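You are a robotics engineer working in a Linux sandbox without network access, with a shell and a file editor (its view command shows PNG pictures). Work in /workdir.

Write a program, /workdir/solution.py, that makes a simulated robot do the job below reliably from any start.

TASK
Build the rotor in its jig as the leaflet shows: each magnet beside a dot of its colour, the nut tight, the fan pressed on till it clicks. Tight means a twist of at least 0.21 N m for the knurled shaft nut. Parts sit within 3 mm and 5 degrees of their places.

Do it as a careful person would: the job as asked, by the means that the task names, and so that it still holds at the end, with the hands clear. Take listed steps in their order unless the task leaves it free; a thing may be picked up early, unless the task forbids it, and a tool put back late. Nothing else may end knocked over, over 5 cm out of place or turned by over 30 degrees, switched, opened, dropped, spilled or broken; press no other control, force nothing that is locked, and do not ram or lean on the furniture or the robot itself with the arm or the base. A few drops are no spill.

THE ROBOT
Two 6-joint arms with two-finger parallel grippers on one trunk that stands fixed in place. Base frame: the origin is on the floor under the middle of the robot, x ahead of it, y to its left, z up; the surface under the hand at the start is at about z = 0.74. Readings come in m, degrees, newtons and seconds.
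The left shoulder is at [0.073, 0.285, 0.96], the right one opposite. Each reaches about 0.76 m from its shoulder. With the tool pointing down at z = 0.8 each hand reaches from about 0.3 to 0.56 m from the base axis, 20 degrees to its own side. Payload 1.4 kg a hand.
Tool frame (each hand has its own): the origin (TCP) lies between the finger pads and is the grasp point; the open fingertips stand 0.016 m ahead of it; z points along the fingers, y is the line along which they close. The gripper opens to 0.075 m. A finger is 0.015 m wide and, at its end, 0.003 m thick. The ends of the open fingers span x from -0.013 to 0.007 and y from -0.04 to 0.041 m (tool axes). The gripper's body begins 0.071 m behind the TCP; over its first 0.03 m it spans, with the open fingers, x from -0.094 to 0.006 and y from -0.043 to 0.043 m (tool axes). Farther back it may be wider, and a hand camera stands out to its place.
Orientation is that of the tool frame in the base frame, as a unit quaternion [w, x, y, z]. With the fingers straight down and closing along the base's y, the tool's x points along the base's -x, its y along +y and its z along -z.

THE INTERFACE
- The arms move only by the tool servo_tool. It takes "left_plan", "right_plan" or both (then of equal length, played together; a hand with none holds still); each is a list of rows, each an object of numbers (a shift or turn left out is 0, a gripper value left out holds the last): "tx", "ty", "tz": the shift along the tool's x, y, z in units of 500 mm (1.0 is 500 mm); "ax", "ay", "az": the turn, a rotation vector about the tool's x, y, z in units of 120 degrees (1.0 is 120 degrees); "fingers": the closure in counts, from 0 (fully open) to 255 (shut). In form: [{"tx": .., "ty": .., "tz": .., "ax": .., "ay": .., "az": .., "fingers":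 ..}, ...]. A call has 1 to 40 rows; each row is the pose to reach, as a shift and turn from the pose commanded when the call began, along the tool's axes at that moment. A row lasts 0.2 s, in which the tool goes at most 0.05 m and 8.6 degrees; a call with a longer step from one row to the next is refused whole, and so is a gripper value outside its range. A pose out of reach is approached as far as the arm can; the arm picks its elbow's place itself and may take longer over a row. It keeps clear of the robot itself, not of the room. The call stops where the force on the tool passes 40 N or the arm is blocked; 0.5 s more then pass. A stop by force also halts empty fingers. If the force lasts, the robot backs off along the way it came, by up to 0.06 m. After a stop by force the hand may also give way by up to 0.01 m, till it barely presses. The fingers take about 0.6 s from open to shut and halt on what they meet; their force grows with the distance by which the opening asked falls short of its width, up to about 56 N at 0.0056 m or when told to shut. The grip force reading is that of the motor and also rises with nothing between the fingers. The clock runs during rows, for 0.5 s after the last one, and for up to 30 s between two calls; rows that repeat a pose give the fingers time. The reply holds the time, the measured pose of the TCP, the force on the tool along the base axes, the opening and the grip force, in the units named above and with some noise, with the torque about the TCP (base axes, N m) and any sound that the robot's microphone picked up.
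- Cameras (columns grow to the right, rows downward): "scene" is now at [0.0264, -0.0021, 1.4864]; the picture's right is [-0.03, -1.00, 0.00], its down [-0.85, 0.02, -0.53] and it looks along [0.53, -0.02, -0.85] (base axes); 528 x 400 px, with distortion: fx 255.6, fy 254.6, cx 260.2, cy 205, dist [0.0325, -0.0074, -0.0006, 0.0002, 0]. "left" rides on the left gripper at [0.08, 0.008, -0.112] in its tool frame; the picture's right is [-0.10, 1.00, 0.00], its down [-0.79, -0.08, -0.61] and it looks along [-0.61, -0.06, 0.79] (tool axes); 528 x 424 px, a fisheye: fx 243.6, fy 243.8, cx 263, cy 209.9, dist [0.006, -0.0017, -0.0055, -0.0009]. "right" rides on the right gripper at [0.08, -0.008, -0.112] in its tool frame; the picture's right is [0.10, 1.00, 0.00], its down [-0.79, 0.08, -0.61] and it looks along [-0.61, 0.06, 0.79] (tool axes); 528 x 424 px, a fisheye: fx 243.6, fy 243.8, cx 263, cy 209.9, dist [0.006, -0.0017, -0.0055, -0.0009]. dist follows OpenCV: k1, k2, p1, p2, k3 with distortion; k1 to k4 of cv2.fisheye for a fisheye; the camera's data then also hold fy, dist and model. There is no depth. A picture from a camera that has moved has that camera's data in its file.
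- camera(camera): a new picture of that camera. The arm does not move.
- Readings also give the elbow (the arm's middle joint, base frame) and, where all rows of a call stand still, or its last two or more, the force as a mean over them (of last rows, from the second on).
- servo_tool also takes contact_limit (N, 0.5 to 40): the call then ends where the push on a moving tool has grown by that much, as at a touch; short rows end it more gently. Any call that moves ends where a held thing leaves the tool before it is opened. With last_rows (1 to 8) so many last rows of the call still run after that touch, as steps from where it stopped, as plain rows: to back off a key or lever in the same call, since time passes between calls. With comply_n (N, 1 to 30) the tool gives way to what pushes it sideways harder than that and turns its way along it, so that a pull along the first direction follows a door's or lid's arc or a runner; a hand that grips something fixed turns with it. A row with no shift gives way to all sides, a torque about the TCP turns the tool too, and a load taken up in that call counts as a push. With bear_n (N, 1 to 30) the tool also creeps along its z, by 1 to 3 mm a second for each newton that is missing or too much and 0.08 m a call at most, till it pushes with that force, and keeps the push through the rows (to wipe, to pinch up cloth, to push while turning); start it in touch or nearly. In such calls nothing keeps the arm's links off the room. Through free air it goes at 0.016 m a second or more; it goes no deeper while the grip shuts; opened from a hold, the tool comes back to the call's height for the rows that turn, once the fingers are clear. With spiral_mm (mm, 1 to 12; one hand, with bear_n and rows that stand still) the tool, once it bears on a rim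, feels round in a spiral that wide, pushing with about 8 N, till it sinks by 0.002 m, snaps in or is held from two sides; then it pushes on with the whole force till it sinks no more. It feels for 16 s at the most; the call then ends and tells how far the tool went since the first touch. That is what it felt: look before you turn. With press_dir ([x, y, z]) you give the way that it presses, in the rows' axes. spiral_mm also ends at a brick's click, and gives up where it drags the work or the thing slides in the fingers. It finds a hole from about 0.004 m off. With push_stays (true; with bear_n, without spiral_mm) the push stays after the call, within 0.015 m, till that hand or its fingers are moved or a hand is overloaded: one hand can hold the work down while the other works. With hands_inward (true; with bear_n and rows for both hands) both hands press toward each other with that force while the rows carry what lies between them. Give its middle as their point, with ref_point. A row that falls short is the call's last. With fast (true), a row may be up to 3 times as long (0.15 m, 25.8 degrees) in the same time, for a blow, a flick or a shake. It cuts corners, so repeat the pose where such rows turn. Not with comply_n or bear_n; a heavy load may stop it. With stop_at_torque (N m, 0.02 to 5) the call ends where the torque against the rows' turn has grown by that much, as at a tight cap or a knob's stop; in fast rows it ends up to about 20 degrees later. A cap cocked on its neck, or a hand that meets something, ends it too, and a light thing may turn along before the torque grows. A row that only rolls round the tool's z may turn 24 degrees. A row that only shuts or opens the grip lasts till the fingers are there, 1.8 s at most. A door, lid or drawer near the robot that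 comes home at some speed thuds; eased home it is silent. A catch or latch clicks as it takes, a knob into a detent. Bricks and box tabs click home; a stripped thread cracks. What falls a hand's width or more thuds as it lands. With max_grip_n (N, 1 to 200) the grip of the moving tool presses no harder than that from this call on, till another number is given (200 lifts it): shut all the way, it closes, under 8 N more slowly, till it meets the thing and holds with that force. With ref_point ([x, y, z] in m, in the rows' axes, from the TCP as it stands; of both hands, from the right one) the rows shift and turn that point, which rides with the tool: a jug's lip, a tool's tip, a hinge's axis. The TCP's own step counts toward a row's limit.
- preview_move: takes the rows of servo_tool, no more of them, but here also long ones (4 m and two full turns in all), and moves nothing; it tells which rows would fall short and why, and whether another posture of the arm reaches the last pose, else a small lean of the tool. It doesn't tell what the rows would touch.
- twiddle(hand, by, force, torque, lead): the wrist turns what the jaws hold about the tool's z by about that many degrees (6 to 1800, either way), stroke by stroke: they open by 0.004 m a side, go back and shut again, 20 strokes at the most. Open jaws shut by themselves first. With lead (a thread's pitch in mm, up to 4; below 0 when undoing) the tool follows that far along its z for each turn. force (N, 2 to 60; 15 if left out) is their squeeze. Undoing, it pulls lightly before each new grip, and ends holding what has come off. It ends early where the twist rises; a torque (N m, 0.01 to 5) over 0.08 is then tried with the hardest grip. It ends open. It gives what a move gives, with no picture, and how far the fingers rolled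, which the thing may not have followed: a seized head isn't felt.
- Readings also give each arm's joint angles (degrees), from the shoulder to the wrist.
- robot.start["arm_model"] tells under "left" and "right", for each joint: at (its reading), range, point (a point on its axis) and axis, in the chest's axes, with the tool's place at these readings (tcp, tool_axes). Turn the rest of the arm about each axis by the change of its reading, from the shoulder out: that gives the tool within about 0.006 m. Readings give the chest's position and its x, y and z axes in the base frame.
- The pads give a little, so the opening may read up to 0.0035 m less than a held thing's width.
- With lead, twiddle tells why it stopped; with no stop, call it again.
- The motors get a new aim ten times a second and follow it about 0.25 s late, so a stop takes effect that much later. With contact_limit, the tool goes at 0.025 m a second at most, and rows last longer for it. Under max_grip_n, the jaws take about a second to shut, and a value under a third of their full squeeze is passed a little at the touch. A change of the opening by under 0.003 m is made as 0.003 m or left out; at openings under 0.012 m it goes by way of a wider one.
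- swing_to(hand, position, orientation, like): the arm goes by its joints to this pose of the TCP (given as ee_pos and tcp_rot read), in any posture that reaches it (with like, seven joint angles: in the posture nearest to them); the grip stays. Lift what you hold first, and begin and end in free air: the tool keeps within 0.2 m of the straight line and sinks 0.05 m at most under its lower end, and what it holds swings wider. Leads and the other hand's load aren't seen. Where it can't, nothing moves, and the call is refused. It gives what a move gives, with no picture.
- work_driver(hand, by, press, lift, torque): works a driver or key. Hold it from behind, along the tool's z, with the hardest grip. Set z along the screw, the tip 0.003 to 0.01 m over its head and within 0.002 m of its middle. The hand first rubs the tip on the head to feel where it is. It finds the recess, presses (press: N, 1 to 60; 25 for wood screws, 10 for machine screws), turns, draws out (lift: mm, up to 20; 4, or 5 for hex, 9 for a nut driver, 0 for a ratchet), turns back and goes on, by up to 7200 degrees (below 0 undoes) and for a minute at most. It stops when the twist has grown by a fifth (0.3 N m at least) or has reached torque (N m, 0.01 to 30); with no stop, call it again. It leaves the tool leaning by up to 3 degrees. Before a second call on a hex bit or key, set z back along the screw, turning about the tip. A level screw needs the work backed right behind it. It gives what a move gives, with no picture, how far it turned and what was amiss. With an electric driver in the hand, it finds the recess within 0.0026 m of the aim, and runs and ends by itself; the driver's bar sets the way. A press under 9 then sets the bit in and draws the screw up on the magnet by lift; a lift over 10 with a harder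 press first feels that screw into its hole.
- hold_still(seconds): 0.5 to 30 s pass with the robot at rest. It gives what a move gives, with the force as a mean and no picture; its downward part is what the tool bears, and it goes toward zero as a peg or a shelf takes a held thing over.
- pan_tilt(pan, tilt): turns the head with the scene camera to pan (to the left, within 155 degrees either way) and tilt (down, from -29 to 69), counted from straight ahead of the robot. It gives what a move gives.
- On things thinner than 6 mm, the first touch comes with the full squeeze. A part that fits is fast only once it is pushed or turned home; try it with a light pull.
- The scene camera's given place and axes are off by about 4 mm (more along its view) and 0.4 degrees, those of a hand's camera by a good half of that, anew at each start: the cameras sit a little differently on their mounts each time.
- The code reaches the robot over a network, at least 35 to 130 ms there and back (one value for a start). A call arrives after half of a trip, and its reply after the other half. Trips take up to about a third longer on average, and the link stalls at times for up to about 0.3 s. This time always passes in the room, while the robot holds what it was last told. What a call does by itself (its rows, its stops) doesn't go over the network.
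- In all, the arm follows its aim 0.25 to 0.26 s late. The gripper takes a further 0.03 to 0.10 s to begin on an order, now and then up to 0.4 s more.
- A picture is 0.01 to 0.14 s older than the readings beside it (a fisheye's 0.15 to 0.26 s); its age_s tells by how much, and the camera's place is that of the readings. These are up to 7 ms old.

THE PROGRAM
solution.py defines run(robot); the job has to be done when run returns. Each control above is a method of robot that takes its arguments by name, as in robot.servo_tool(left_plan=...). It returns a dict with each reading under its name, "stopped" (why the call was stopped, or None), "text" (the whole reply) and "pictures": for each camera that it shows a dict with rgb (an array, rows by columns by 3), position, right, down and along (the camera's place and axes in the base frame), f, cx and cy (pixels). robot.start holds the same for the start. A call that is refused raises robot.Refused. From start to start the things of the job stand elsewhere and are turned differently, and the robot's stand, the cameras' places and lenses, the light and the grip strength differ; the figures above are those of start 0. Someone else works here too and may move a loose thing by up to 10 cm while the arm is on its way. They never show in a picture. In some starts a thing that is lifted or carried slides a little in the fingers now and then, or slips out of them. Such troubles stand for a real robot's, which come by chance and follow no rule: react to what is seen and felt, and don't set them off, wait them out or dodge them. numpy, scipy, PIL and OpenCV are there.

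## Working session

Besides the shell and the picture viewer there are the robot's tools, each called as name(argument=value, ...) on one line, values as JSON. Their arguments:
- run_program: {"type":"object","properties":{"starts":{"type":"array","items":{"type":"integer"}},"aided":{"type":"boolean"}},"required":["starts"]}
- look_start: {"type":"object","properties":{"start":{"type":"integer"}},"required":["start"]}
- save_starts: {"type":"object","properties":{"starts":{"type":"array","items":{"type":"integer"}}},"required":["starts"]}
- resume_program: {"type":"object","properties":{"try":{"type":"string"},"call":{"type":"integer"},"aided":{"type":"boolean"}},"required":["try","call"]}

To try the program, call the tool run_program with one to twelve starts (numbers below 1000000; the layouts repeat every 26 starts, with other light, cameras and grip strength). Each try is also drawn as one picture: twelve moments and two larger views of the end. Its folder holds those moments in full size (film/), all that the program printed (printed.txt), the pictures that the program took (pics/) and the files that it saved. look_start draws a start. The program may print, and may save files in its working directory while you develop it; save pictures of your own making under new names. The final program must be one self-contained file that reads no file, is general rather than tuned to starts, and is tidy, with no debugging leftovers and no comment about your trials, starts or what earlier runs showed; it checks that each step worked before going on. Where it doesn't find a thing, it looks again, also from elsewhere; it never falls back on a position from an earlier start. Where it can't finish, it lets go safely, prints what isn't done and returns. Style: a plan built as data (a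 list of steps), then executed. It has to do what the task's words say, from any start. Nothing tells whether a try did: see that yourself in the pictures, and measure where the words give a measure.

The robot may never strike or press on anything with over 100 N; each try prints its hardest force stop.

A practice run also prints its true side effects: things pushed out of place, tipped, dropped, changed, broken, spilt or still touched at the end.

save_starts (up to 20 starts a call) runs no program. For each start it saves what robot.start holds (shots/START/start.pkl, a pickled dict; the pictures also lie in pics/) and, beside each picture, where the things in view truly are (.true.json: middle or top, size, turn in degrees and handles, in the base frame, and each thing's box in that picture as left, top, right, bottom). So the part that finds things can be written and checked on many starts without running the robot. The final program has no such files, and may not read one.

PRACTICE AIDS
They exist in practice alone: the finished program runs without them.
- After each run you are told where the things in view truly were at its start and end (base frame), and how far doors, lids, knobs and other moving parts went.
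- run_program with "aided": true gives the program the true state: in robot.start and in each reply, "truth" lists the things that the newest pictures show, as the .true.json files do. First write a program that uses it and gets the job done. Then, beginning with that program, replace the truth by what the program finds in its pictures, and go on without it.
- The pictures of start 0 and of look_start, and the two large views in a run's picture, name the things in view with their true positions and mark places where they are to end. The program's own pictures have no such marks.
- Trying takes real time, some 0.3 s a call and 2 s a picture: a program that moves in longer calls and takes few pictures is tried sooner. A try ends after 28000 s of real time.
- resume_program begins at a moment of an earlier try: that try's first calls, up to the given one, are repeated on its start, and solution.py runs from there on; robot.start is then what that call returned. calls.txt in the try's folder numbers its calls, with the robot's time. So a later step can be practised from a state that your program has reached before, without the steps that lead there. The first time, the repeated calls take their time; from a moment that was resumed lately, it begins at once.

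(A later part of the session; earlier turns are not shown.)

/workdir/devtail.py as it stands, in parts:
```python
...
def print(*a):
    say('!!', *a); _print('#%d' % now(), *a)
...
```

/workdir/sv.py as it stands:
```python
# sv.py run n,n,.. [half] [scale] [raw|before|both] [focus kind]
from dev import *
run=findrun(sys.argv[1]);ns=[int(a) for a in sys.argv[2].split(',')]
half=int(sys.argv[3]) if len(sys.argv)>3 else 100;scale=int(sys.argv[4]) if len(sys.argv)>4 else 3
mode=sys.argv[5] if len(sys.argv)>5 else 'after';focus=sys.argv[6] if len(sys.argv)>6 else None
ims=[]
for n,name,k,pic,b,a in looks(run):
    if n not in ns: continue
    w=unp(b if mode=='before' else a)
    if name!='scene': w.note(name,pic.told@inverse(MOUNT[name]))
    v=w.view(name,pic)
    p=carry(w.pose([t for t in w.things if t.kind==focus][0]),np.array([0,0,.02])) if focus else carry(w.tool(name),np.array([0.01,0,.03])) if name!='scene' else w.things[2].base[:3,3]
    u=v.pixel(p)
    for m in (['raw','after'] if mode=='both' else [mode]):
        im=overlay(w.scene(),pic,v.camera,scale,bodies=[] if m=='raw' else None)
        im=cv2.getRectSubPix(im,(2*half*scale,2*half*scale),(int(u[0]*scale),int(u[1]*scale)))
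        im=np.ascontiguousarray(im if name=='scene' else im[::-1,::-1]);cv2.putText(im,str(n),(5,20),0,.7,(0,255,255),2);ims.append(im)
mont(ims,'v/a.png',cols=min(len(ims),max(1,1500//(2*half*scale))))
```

View /workdir/runs/031_start9/film.png

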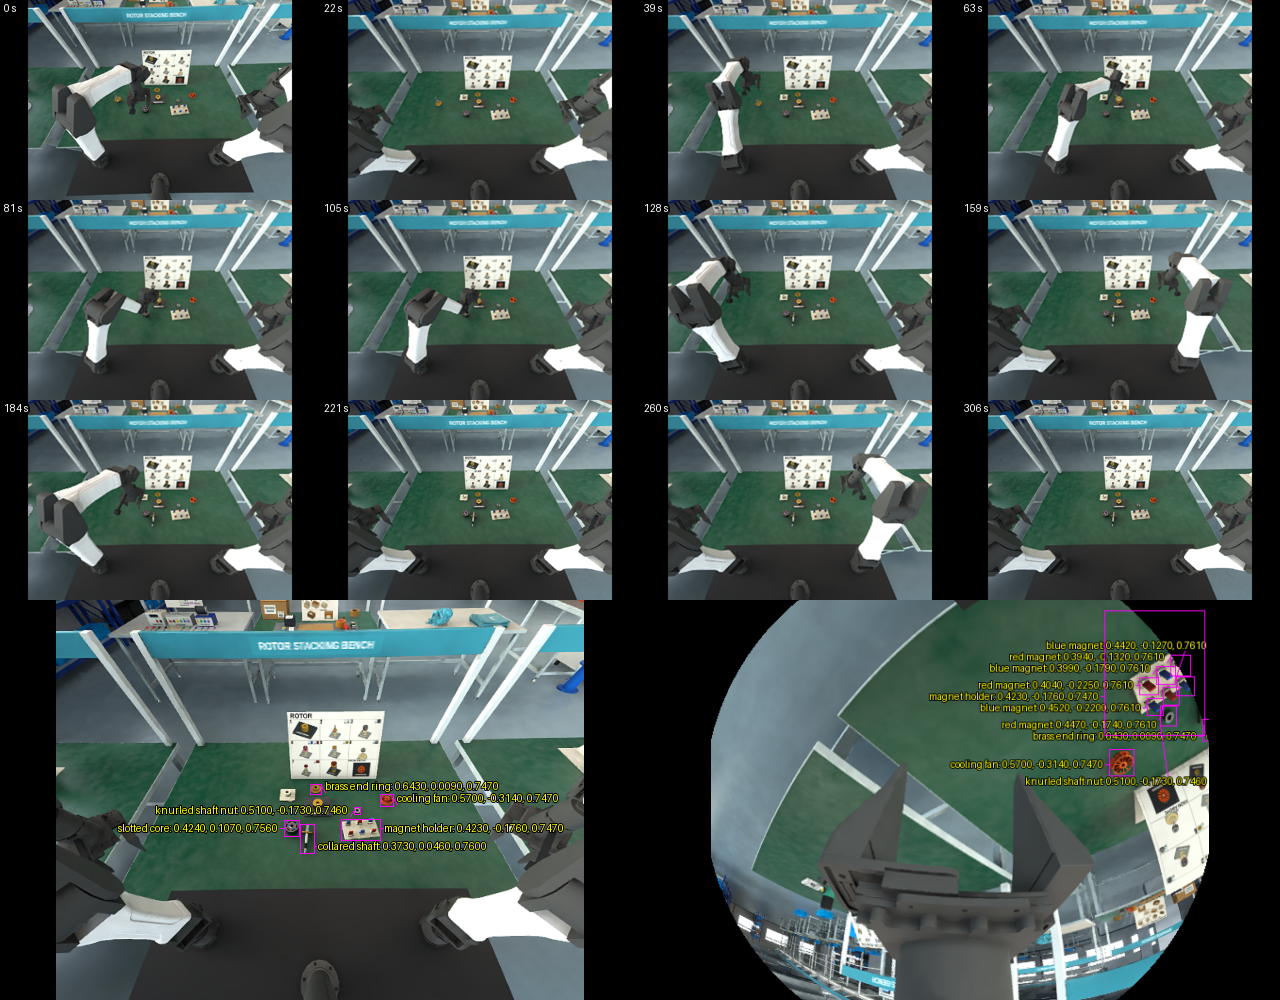

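```bash
cd /workdir && python3 sv.py 031_start9 29,34,39,41,43,46,49,54 110 2 after shaft 2>&1 | tail -3; python3 - <<'E'
import re
s=open('/workdir/runs/031_start0/trace.txt').read().split('\n')
for l in s:
    if not ' look ' in l and 'settle' not in l and not ('servo_tool' in l and ' 200 F' in l and l.endswith('[]')): print(l[:170])
E
```

```text
==== step 0 find the jig and the parts call 0 t 0.0 real 16:13:00
==== step 1 set the shaft into the jig call 19 t 33.0 real 16:13:29
located shaft (428.5 201.0 0.0) tilt 0.0,0.0 yaw 24.0 TRUE (423 203 0) tilt 0 yaw 26 
way shaft 1.7 right cost 1.7 w12 pitch 42 direct
 #33 servo_tool r 45 F [-0.6, -2.1, -0.2] M [-0.03, 0.03, 0.05] w 10.9 g 39.3 []
attached shaft (429.8 200.0 0.1) tilt -0.3,-0.0 yaw 23.7 TRUE (423 203 0) tilt 0 yaw 26
   feel 33.5 (0, 0, 0) -> [ 2.2  0.9 35.6] F [0.1, -0.2, 0.0] TRUE (535 -101 35) tilt 0 yaw 1
   feel 28.5 (0, 0, 0) -> [ 2.   0.9 29. ] F [-0.2, -0.2, -0.3] TRUE (535 -100 29) tilt 0 yaw 1
   feel 20.0 (0, 0, 0) -> [ 1.9  0.7 20.8] F [-0.4, -0.4, -0.6] TRUE (535 -100 20) tilt 0 yaw 1
rests shaft True (0.6 0.0 17.7) tilt 0.2,0.3 yaw 0.8 TRUE (535 -100 17) tilt 0 yaw 1
==== step 2 slide the core onto the shaft call 55 t 89.3 real 16:14:17
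located core (345.6 38.1 0.1) tilt 0.0,0.0 yaw -12.0 TRUE (344 42 0) tilt 0 yaw -11 ['red', 'blue', 'red', 'blue', 'red', 'blue']
way core 0.4 right cost 0.4 w56 pitch 33 direct
 #69 servo_tool r 50 F [-2.0, -2.2, 4.7] M [0.12, 0.07, 0.01] w 55.4 g 51.4 []
attached core (345.4 39.3 0.1) tilt 0.1,0.1 yaw -11.5 TRUE (344 42 0) tilt 0 yaw -11
   feel 125.5 (0, 0, 0) -> [ -0.8   1.1 127.1] F [-0.9, 0.4, -2.8] TRUE (536 -98 127) tilt 1 yaw 1
   feel 120.5 (0, 0, 0) -> [ -0.9   1.4 121.2] F [-0.3, 0.1, -2.0] TRUE (536 -98 121) tilt 1 yaw 1
   feel 111.2 (0, 0, 0) -> [ -0.3  -0.8 112.3] F [-0.5, 1.3, -3.4] TRUE (536 -100 112) tilt 1 yaw 1
   feel 102.3 (0, 0, 0) -> [ -0.5  -1.  100.8] F [0.8, 0.6, -3.6] TRUE (536 -100 101) tilt 1 yaw 1
   feel 90.8 (0, 0, 0) -> [-0.6 -0.9 91.8] F [-0.3, -0.6, -3.1] TRUE (536 -100 92) tilt 1 yaw 1
   feel 81.8 (0, 0, 0) -> [-0.7 -0.3 82.9] F [-0.1, -1.0, -3.1] TRUE (536 -100 83) tilt 1 yaw 1
   feel 72.9 (0, 0, 0) -> [-0.7 -0.2 73.9] F [-0.4, 0.4, -2.2] TRUE (536 -99 74) tilt 1 yaw 1
   feel 63.9 (0, 0, 0) -> [-0.7 -0.2 65. ] F [-0.6, -0.6, -3.4] TRUE (536 -99 65) tilt 1 yaw 1
   feel 58.0 (0, 0, 0) -> [-1.2 -0.3 58.3] F [-2.2, -1.2, -3.2] TRUE (535 -100 58) tilt 1 yaw 1
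rests core True (-0.5 -0.2 54.2) tilt -0.3,-0.2 yaw 0.3 TRUE (535 -100 55) tilt 0 yaw 0
==== step 3 put a magnet into slot 1 call 103 t 153.0 real 16:15:40
located holder (439.9 -213.0 -0.0) tilt 0.0,0.1 yaw -72.1 TRUE (439 -207 0) tilt 0 yaw 19 
magnets ['red', 'blue', 'red', 'blue', 'red', 'blue']
way red 3.3 right cost 3.3 w16 pitch 28 direct
 #114 servo_tool r 50 F [-1.6, -0.8, 1.2] M [0.0, 0.01, -0.02] w 14.8 g 48.9 []
attached red (462.9 -206.9 4.9) tilt -0.0,0.1 yaw 18.0 TRUE (464 -200 5) tilt 0 yaw 19
   feel 83.0 (0, 0, 0) -> [-1.7 -0.1 79. ] F [0.8, 1.2, 0.5] TRUE (515 -100 79) tilt 1 yaw 1
   feel 78.0 (0, 0, 0) -> [-1.4 -0.3 78.3] F [-1.0, 0.3, 0.3] TRUE (515 -100 79) tilt 1 yaw 1
   feel 70.0 (0, 0, 0) -> [-1.9 -0.4 68.6] F [-3.1, -0.9, 0.7] TRUE (515 -101 69) tilt 1 yaw 0
stands out 0 0.0
==== step 4 put a magnet into slot 2 call 134 t 191.0 real 16:16:33
located holder (440.5 -212.6 -0.1) tilt 0.1,0.2 yaw -72.0 TRUE (440 -207 0) tilt 0 yaw 19 
magnets ['red', 'blue', 'red', 'blue', 'blue']
way blue 3.4 right cost 3.4 w16 pitch 28 direct
!! put a magnet into slot 2: the blue isn't where it was
stands out 1 None
located holder (440.4 -212.3 -0.1) tilt 0.1,0.3 yaw -72.3 TRUE (440 -207 0) tilt 0 yaw 19 
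magnets ['red', 'blue', 'red', 'blue', 'blue']
way blue 3.4 right cost 3.4 w16 pitch 28 direct
 #159 servo_tool r 50 F [0.0, 0.3, 0.9] M [0.0, 0.01, 0.01] w 14.8 g 48.2 []
attached blue (477.2 -249.1 5.0) tilt 0.1,0.3 yaw 18.5 TRUE (478 -244 5) tilt 0 yaw 18
   feel 83.0 (0, 0, 0) -> [-0.4  0.3 83.5] F [-0.5, -0.3, 0.1] TRUE (525 -117 83) tilt 0 yaw 61
   feel 78.0 (0, 0, 0) -> [-0.5 -0.4 77.4] F [-0.6, -0.7, 1.0] TRUE (525 -118 77) tilt 0 yaw 60
   feel 70.0 (0, 0, 0) -> [-0.5  0.2 69.2] F [-0.8, -0.3, 0.8] TRUE (525 -117 69) tilt 1 yaw 61
stands out 1 0.0
==== step 5 put a magnet into slot 3 call 179 t 246.9 real 16:17:43
located holder (440.6 -212.3 -0.1) tilt 0.0,0.3 yaw -72.1 TRUE (440 -207 0) tilt 0 yaw 19 
magnets ['red', 'blue', 'red', 'blue']
way red 4.5 right cost 4.5 w5 pitch 38 direct
 #190 servo_tool r 50 F [-2.4, -0.3, 2.2] M [0.03, -0.03, -0.01] w 3.9 g 52.1 []
attached red (430.4 -264.8 5.2) tilt 0.4,0.6 yaw 19.0 TRUE (431 -260 5) tilt 1 yaw 20
   feel 83.0 (0, 0, 0) -> [ 0.3 -3.1 87.9] F [-0.9, -0.1, 3.6] TRUE (550 -116 87) tilt 0 yaw 121
   feel 83.0 (0, 0, 0) -> [-0.3 -5.  88. ] F [-0.7, -0.3, 4.9] TRUE (552 -115 87) tilt 1 yaw 121
   feel 83.0 (-1.3, 0, 0) -> [ 0.3  1.1 83.6] F [-0.6, -0.3, 1.1] TRUE (546 -117 82) tilt 0 yaw 122
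   feel 78.0 (-1.3, 0, 0) -> [ 0.1  1.3 77.7] F [-1.0, -0.9, 1.5] TRUE (546 -117 76) tilt 1 yaw 122
   feel 70.0 (0, 0, 0) -> [-0.2  1.1 70. ] F [-0.3, -0.6, 1.1] TRUE (547 -118 69) tilt 1 yaw 121
stands out 2 0.0
==== step 6 put a magnet into slot 4 call 226 t 307.4 real 16:19:07
located holder (439.6 -212.8 -0.1) tilt 0.1,0.3 yaw -72.8 TRUE (439 -208 0) tilt 0 yaw 18 
magnets ['red', 'blue', 'blue']
way blue 3.3 right cost 3.3 w16 pitch 30 direct
!! put a magnet into slot 4: the blue isn't where it was
stands out 3 None
located holder (439.7 -212.9 -0.1) tilt 0.1,0.3 yaw -72.7 TRUE (439 -208 0) tilt 0 yaw 18 
magnets ['red', 'blue', 'blue']
way blue 3.3 right cost 3.3 w16 pitch 30 direct
 #251 servo_tool r 50 F [-0.3, -0.4, 1.7] M [-0.04, 0.07, -0.01] w 14.8 g 48.0 []
attached blue (448.6 -161.4 4.6) tilt -0.1,0.7 yaw 17.4 TRUE (448 -155 5) tilt 0 yaw 18
   feel 83.0 (0, 0, 0) -> [-0.1  0.4 84.8] F [-0.1, -1.0, 2.1] TRUE (557 -99 86) tilt 0 yaw 1
   feel 78.0 (0, 0, 0) -> [-0.   0.3 84.7] F [-4.1, -1.9, 7.4] TRUE (557 -99 85) tilt 0 yaw 1
   feel 83.0 (0, 0, 0) -> [ 2.  -0.2 86.2] F [-2.2, -1.1, 2.6] TRUE (559 -100 87) tilt 1 yaw 1
   feel 83.0 (-1.3, 0, 0) -> [-0.3 -0.6 85.3] F [-0.9, -0.2, 0.0] TRUE (556 -100 86) tilt 1 yaw 0
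   feel 78.0 (-1.3, 0, 0) -> [-0.7 -0.3 79. ] F [0.0, -0.3, 0.9] TRUE (556 -100 79) tilt 1 yaw 0
   feel 70.0 (0, 0, 0) -> [-0.6 -0.1 69.7] F [0.0, 0.0, 0.2] TRUE (556 -100 70) tilt 1 yaw 0
stands out 3 0.0
==== step 7 put a magnet into slot 5 call 294 t 388.7 real 16:20:55
located holder (439.9 -212.8 -0.2) tilt 0.1,0.3 yaw -73.0 TRUE (440 -208 0) tilt 0 yaw 18 
magnets ['red', 'blue']
way red 3.9 right cost 3.9 w16 pitch 30 direct
 #304 servo_tool r 50 F [-1.1, -1.6, 1.1] M [-0.02, 0.01, -0.02] w 14.8 g 49.0 []
attached red (402.3 -173.4 4.7) tilt 0.0,0.1 yaw 17.1 TRUE (403 -169 5) tilt 0 yaw 17
   feel 83.0 (0, 0, 0) -> [-0.5  0.1 83.4] F [-1.3, 0.9, 1.8] TRUE (545 -81 84) tilt 0 yaw 62
   feel 78.0 (0, 0, 0) -> [-1.   0.1 78.5] F [-1.6, -0.4, 1.0] TRUE (545 -82 79) tilt 1 yaw 62
   feel 70.0 (0, 0, 0) -> [-1.   0.1 69.2] F [2.0, -0.1, 0.7] TRUE (545 -82 69) tilt 0 yaw 62
stands out 4 0.0
==== step 8 put a magnet into slot 6 call 324 t 427.5 real 16:21:49
located holder (440.4 -212.1 -0.1) tilt 0.1,0.3 yaw -73.7 TRUE (440 -206 0) tilt 0 yaw 17 
magnets ['blue']
way blue 5.7 right cost 5.7 w5 pitch 35 direct
!! put a magnet into slot 6: the blue isn't where it was
stands out 5 None
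located holder (440.4 -211.9 -0.2) tilt 0.1,0.4 yaw -73.8 TRUE (440 -206 0) tilt 0 yaw 17 
magnets ['blue']
way blue 5.7 right cost 5.7 w5 pitch 35 direct
 #350 servo_tool r 50 F [0.3, 0.0, -0.4] M [0.0, 0.01, -0.02] w 3.9 g 55.9 []
attached blue (417.8 -218.6 4.9) tilt -0.5,0.2 yaw 14.9 TRUE (418 -214 5) tilt 1 yaw 16
   feel 83.0 (0, 0, 0) -> [ 1.  -4.3 86.5] F [0.2, -0.3, 5.4] TRUE (529 -79 87) tilt 0 yaw 122
   feel 83.0 (0, 0, 0) -> [-0.1  1.2 83.3] F [0.6, 0.4, 1.6] TRUE (525 -82 83) tilt 1 yaw 122
   feel 78.0 (0, 0, 0) -> [-0.1  0.9 76.8] F [-3.3, -1.5, 0.9] TRUE (526 -82 76) tilt 1 yaw 122
   feel 70.0 (0, 0, 0) -> [-0.1  1.3 68.7] F [-2.2, -0.4, 0.0] TRUE (526 -82 68) tilt 2 yaw 122
stands out 5 0.0
==== step 9 lay the end ring on call 378 t 502.8 real 16:23:24
located ring (615.7 -161.4 -0.3) tilt 0.1,0.2 yaw 0.2 TRUE (614 -154 0) tilt 0 yaw -25 
way ring 2.8 right cost 2.8 w28 pitch 33 direct
 #390 servo_tool r 40 F [-4.2, -1.8, 2.2] M [-0.02, 0.07, 0.06] w 27.3 g 37.7 []
attached ring (615.7 -161.3 -0.2) tilt 0.1,0.3 yaw 0.2 TRUE (614 -154 0) tilt 0 yaw -25
   feel 125.5 (0, 0, 0) -> [  0.2  -0.1 124.1] F [-2.5, -1.2, -1.0] TRUE (535 -100 124) tilt 1 yaw -41
   feel 120.5 (0, 0, 0) -> [ -0.1  -0.3 118.7] F [1.1, -0.6, -1.0] TRUE (534 -101 117) tilt 1 yaw -41
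   feel 108.7 (0, 0, 0) -> [ -0.6  -0.8 107.6] F [-0.9, -0.1, 0.4] TRUE (534 -101 107) tilt 1 yaw -41
   feel 97.6 (0, 0, 0) -> [-0.3 -0.6 97.2] F [-0.1, 0.2, 1.3] TRUE (534 -101 97) tilt 1 yaw -41
   feel 88.0 (0, 0, 0) -> [-0.1 -0.2 87.7] F [0.1, 0.0, 0.0] TRUE (535 -100 87) tilt 1 yaw -41
rests ring True (-0.0 0.2 87.0) tilt 0.3,-0.1 yaw -0.0 TRUE (535 -100 87) tilt 0 yaw -41
==== step 10 set the nut on call 415 t 547.4 real 16:24:24
located nut (589.6 -232.5 -0.3) tilt 0.4,-0.1 yaw -0.1 TRUE (589 -225 0) tilt 0 yaw 157 
way nut 0.4 right cost 0.4 w28 pitch 33 direct
 #431 servo_tool r 40 F [-0.4, 0.0, 0.5] M [0.08, -0.01, 0.03] w 26.9 g 37.3 []
attached nut (590.0 -231.9 -0.3) tilt 0.4,-0.3 yaw -0.1 TRUE (589 -225 0) tilt 0 yaw 156
   feel 125.5 (0, 0, 0) -> [  0.2   0.8 124.9] F [1.1, 0.3, 0.8] TRUE (534 -100 125) tilt 0 yaw 201
   feel 120.5 (0, 0, 0) -> [ -0.    0.2 119.9] F [0.2, 0.7, 0.6] TRUE (534 -100 120) tilt 0 yaw 201
   feel 110.0 (0, 0, 0) -> [  0.6  -0.3 110.2] F [-0.1, 0.0, 1.0] TRUE (535 -100 110) tilt 1 yaw 201
rests nut True (0.1 -0.3 107.3) tilt -0.2,-0.1 yaw 0.0 TRUE (535 -100 107) tilt 0 yaw 201
==== step 11 screw the nut tight call 452 t 591.6 real 16:25:15
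   stroke [0.01 0.04 0.07 0.06] nut z 107.4 TRUE (535 -100 107) tilt 0 yaw 201
   stroke [0.06] nut z 107.3 TRUE (535 -100 107) tilt 0 yaw 97
   stroke [0.07] nut z 107.1 TRUE (536 -100 107) tilt 1 yaw -6
   stroke [0.05] nut z 106.7 TRUE (535 -100 106) tilt 0 yaw 250
   stroke [0.06] nut z 106.4 TRUE (536 -100 106) tilt 0 yaw 147
   stroke [0.04] nut z 106.0 TRUE (536 -100 106) tilt 0 yaw 43
   stroke [0.06] nut z 105.5 TRUE (536 -100 105) tilt 0 yaw -60
   stroke [0.06] nut z 105.2 TRUE (535 -100 105) tilt 0 yaw 197
   stroke [0.07] nut z 104.8 TRUE (536 -100 104) tilt 1 yaw 93
   stroke [0.06] nut z 104.5 TRUE (535 -100 104) tilt 0 yaw -10
   stroke [0.05] nut z 104.2 TRUE (536 -100 104) tilt 0 yaw 247
   stroke [0.05] nut z 103.8 TRUE (535 -100 103) tilt 0 yaw 143
   stroke [0.06] nut z 103.4 TRUE (536 -100 103) tilt 1 yaw 39
   stroke [0.06] nut z 103.0 TRUE (536 -100 103) tilt 0 yaw -64
   stroke [0.02] nut z 102.7 TRUE (535 -100 102) tilt 0 yaw 193
   stroke [0.04] nut z 102.4 TRUE (536 -100 102) tilt 0 yaw 89
   stroke [0.07] nut z 102.1 TRUE (535 -100 102) tilt 0 yaw -15
   stroke [0.07] nut z 101.8 TRUE (535 -100 101) tilt 0 yaw 242
   stroke [0.06] nut z 101.5 TRUE (535 -100 101) tilt 0 yaw 139
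   stroke [0.05] nut z 101.2 TRUE (535 -100 101) tilt 0 yaw 35
   stroke [0.06] nut z 101.0 TRUE (535 -100 100) tilt 0 yaw -68
   stroke [0.27] nut z 100.7 TRUE (535 -100 100) tilt 0 yaw 190
 #583 servo_tool r  F [2.4, 1.1, 1.3] M [-0.01, -0.01, -0.02] w 0.0 g 43.2 ['stopped in row 4 (right hand): the held thing left the tool; the commanded pose is now the me
!! screw the nut tight: stopped in row 4 (right hand): the held thing left the tool; the commanded pose is now the measured one
rests nut True (-0.1 0.1 100.1) tilt -0.1,-0.0 yaw -0.0 TRUE (535 -100 100) tilt 0 yaw 177
   stroke [0.04 0.01 0.01 0.05] nut z 100.2 TRUE (535 -100 100) tilt 0 yaw 177
   stroke [0.54 0.43 0.54 0.43] nut z 100.1 TRUE (536 -100 100) tilt 0 yaw 161
 #617 servo_tool r  F [2.4, 1.5, 1.6] M [0.01, 0.02, 0.02] w 0.0 g 43.0 ['stopped in row 4 (right hand): the held thing left the tool; the commanded pose is now the measu
!! screw the nut tight: stopped in row 4 (right hand): the held thing left the tool; the commanded pose is now the measured one
rests nut True (-0.2 0.3 100.1) tilt -0.2,0.0 yaw -0.0 TRUE (535 -100 100) tilt 0 yaw 176
   stroke [0.03 0.05 0.03 0.05] nut z 100.3 TRUE (535 -100 100) tilt 0 yaw 176
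   stroke [0.5  0.55 0.57 0.42] nut z 100.1 TRUE (536 -100 100) tilt 0 yaw 160
 #649 servo_tool r  F [1.7, 0.7, 1.4] M [-0.01, 0.02, -0.03] w 0.0 g 43.4 ['stopped in row 5 (right hand): the held thing left the tool; the commanded pose is now the mea
!! screw the nut tight: stopped in row 5 (right hand): the held thing left the tool; the commanded pose is now the measured one
rests nut True (-0.1 0.2 100.1) tilt -0.0,0.0 yaw 0.0 TRUE (535 -100 100) tilt 0 yaw 175
   stroke [0.05 0.04 0.04 0.02] nut z 100.2 TRUE (535 -100 100) tilt 0 yaw 175
 #675 servo_tool r  F [3.2, 1.3, 2.3] M [-0.03, 0.06, -0.06] w 0.0 g 43.7 ['stopped in row 4 (right hand): the held thing left the tool; the commanded pose is now the mea
!! screw the nut tight: stopped in row 4 (right hand): the held thing left the tool; the commanded pose is now the measured one
rests nut True (-0.0 0.2 100.2) tilt -0.1,-0.0 yaw -0.0 TRUE (535 -100 100) tilt 0 yaw 175
   stroke [ 0.05 -0.01  0.04  0.04] nut z 100.1 TRUE (535 -100 100) tilt 0 yaw 175
   stroke [0.46 0.42 0.5  0.42] nut z 100.1 TRUE (536 -100 100) tilt 0 yaw 159
   stroke [0.51 0.55 0.53 0.47] nut z 100.0 TRUE (536 -100 100) tilt 0 yaw 158
 #715 servo_tool r  F [2.7, 1.1, 1.5] M [0.02, 0.0, -0.03] w 0.0 g 43.3 ['stopped in row 5 (right hand): the held thing left the tool; the commanded pose is now the measu
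!! screw the nut tight: stopped in row 5 (right hand): the held thing left the tool; the commanded pose is now the measured one
rests nut True (-0.1 0.2 100.1) tilt -0.1,0.0 yaw 0.0 TRUE (535 -100 100) tilt 0 yaw 173
!! NOT DONE screw the nut tight
```

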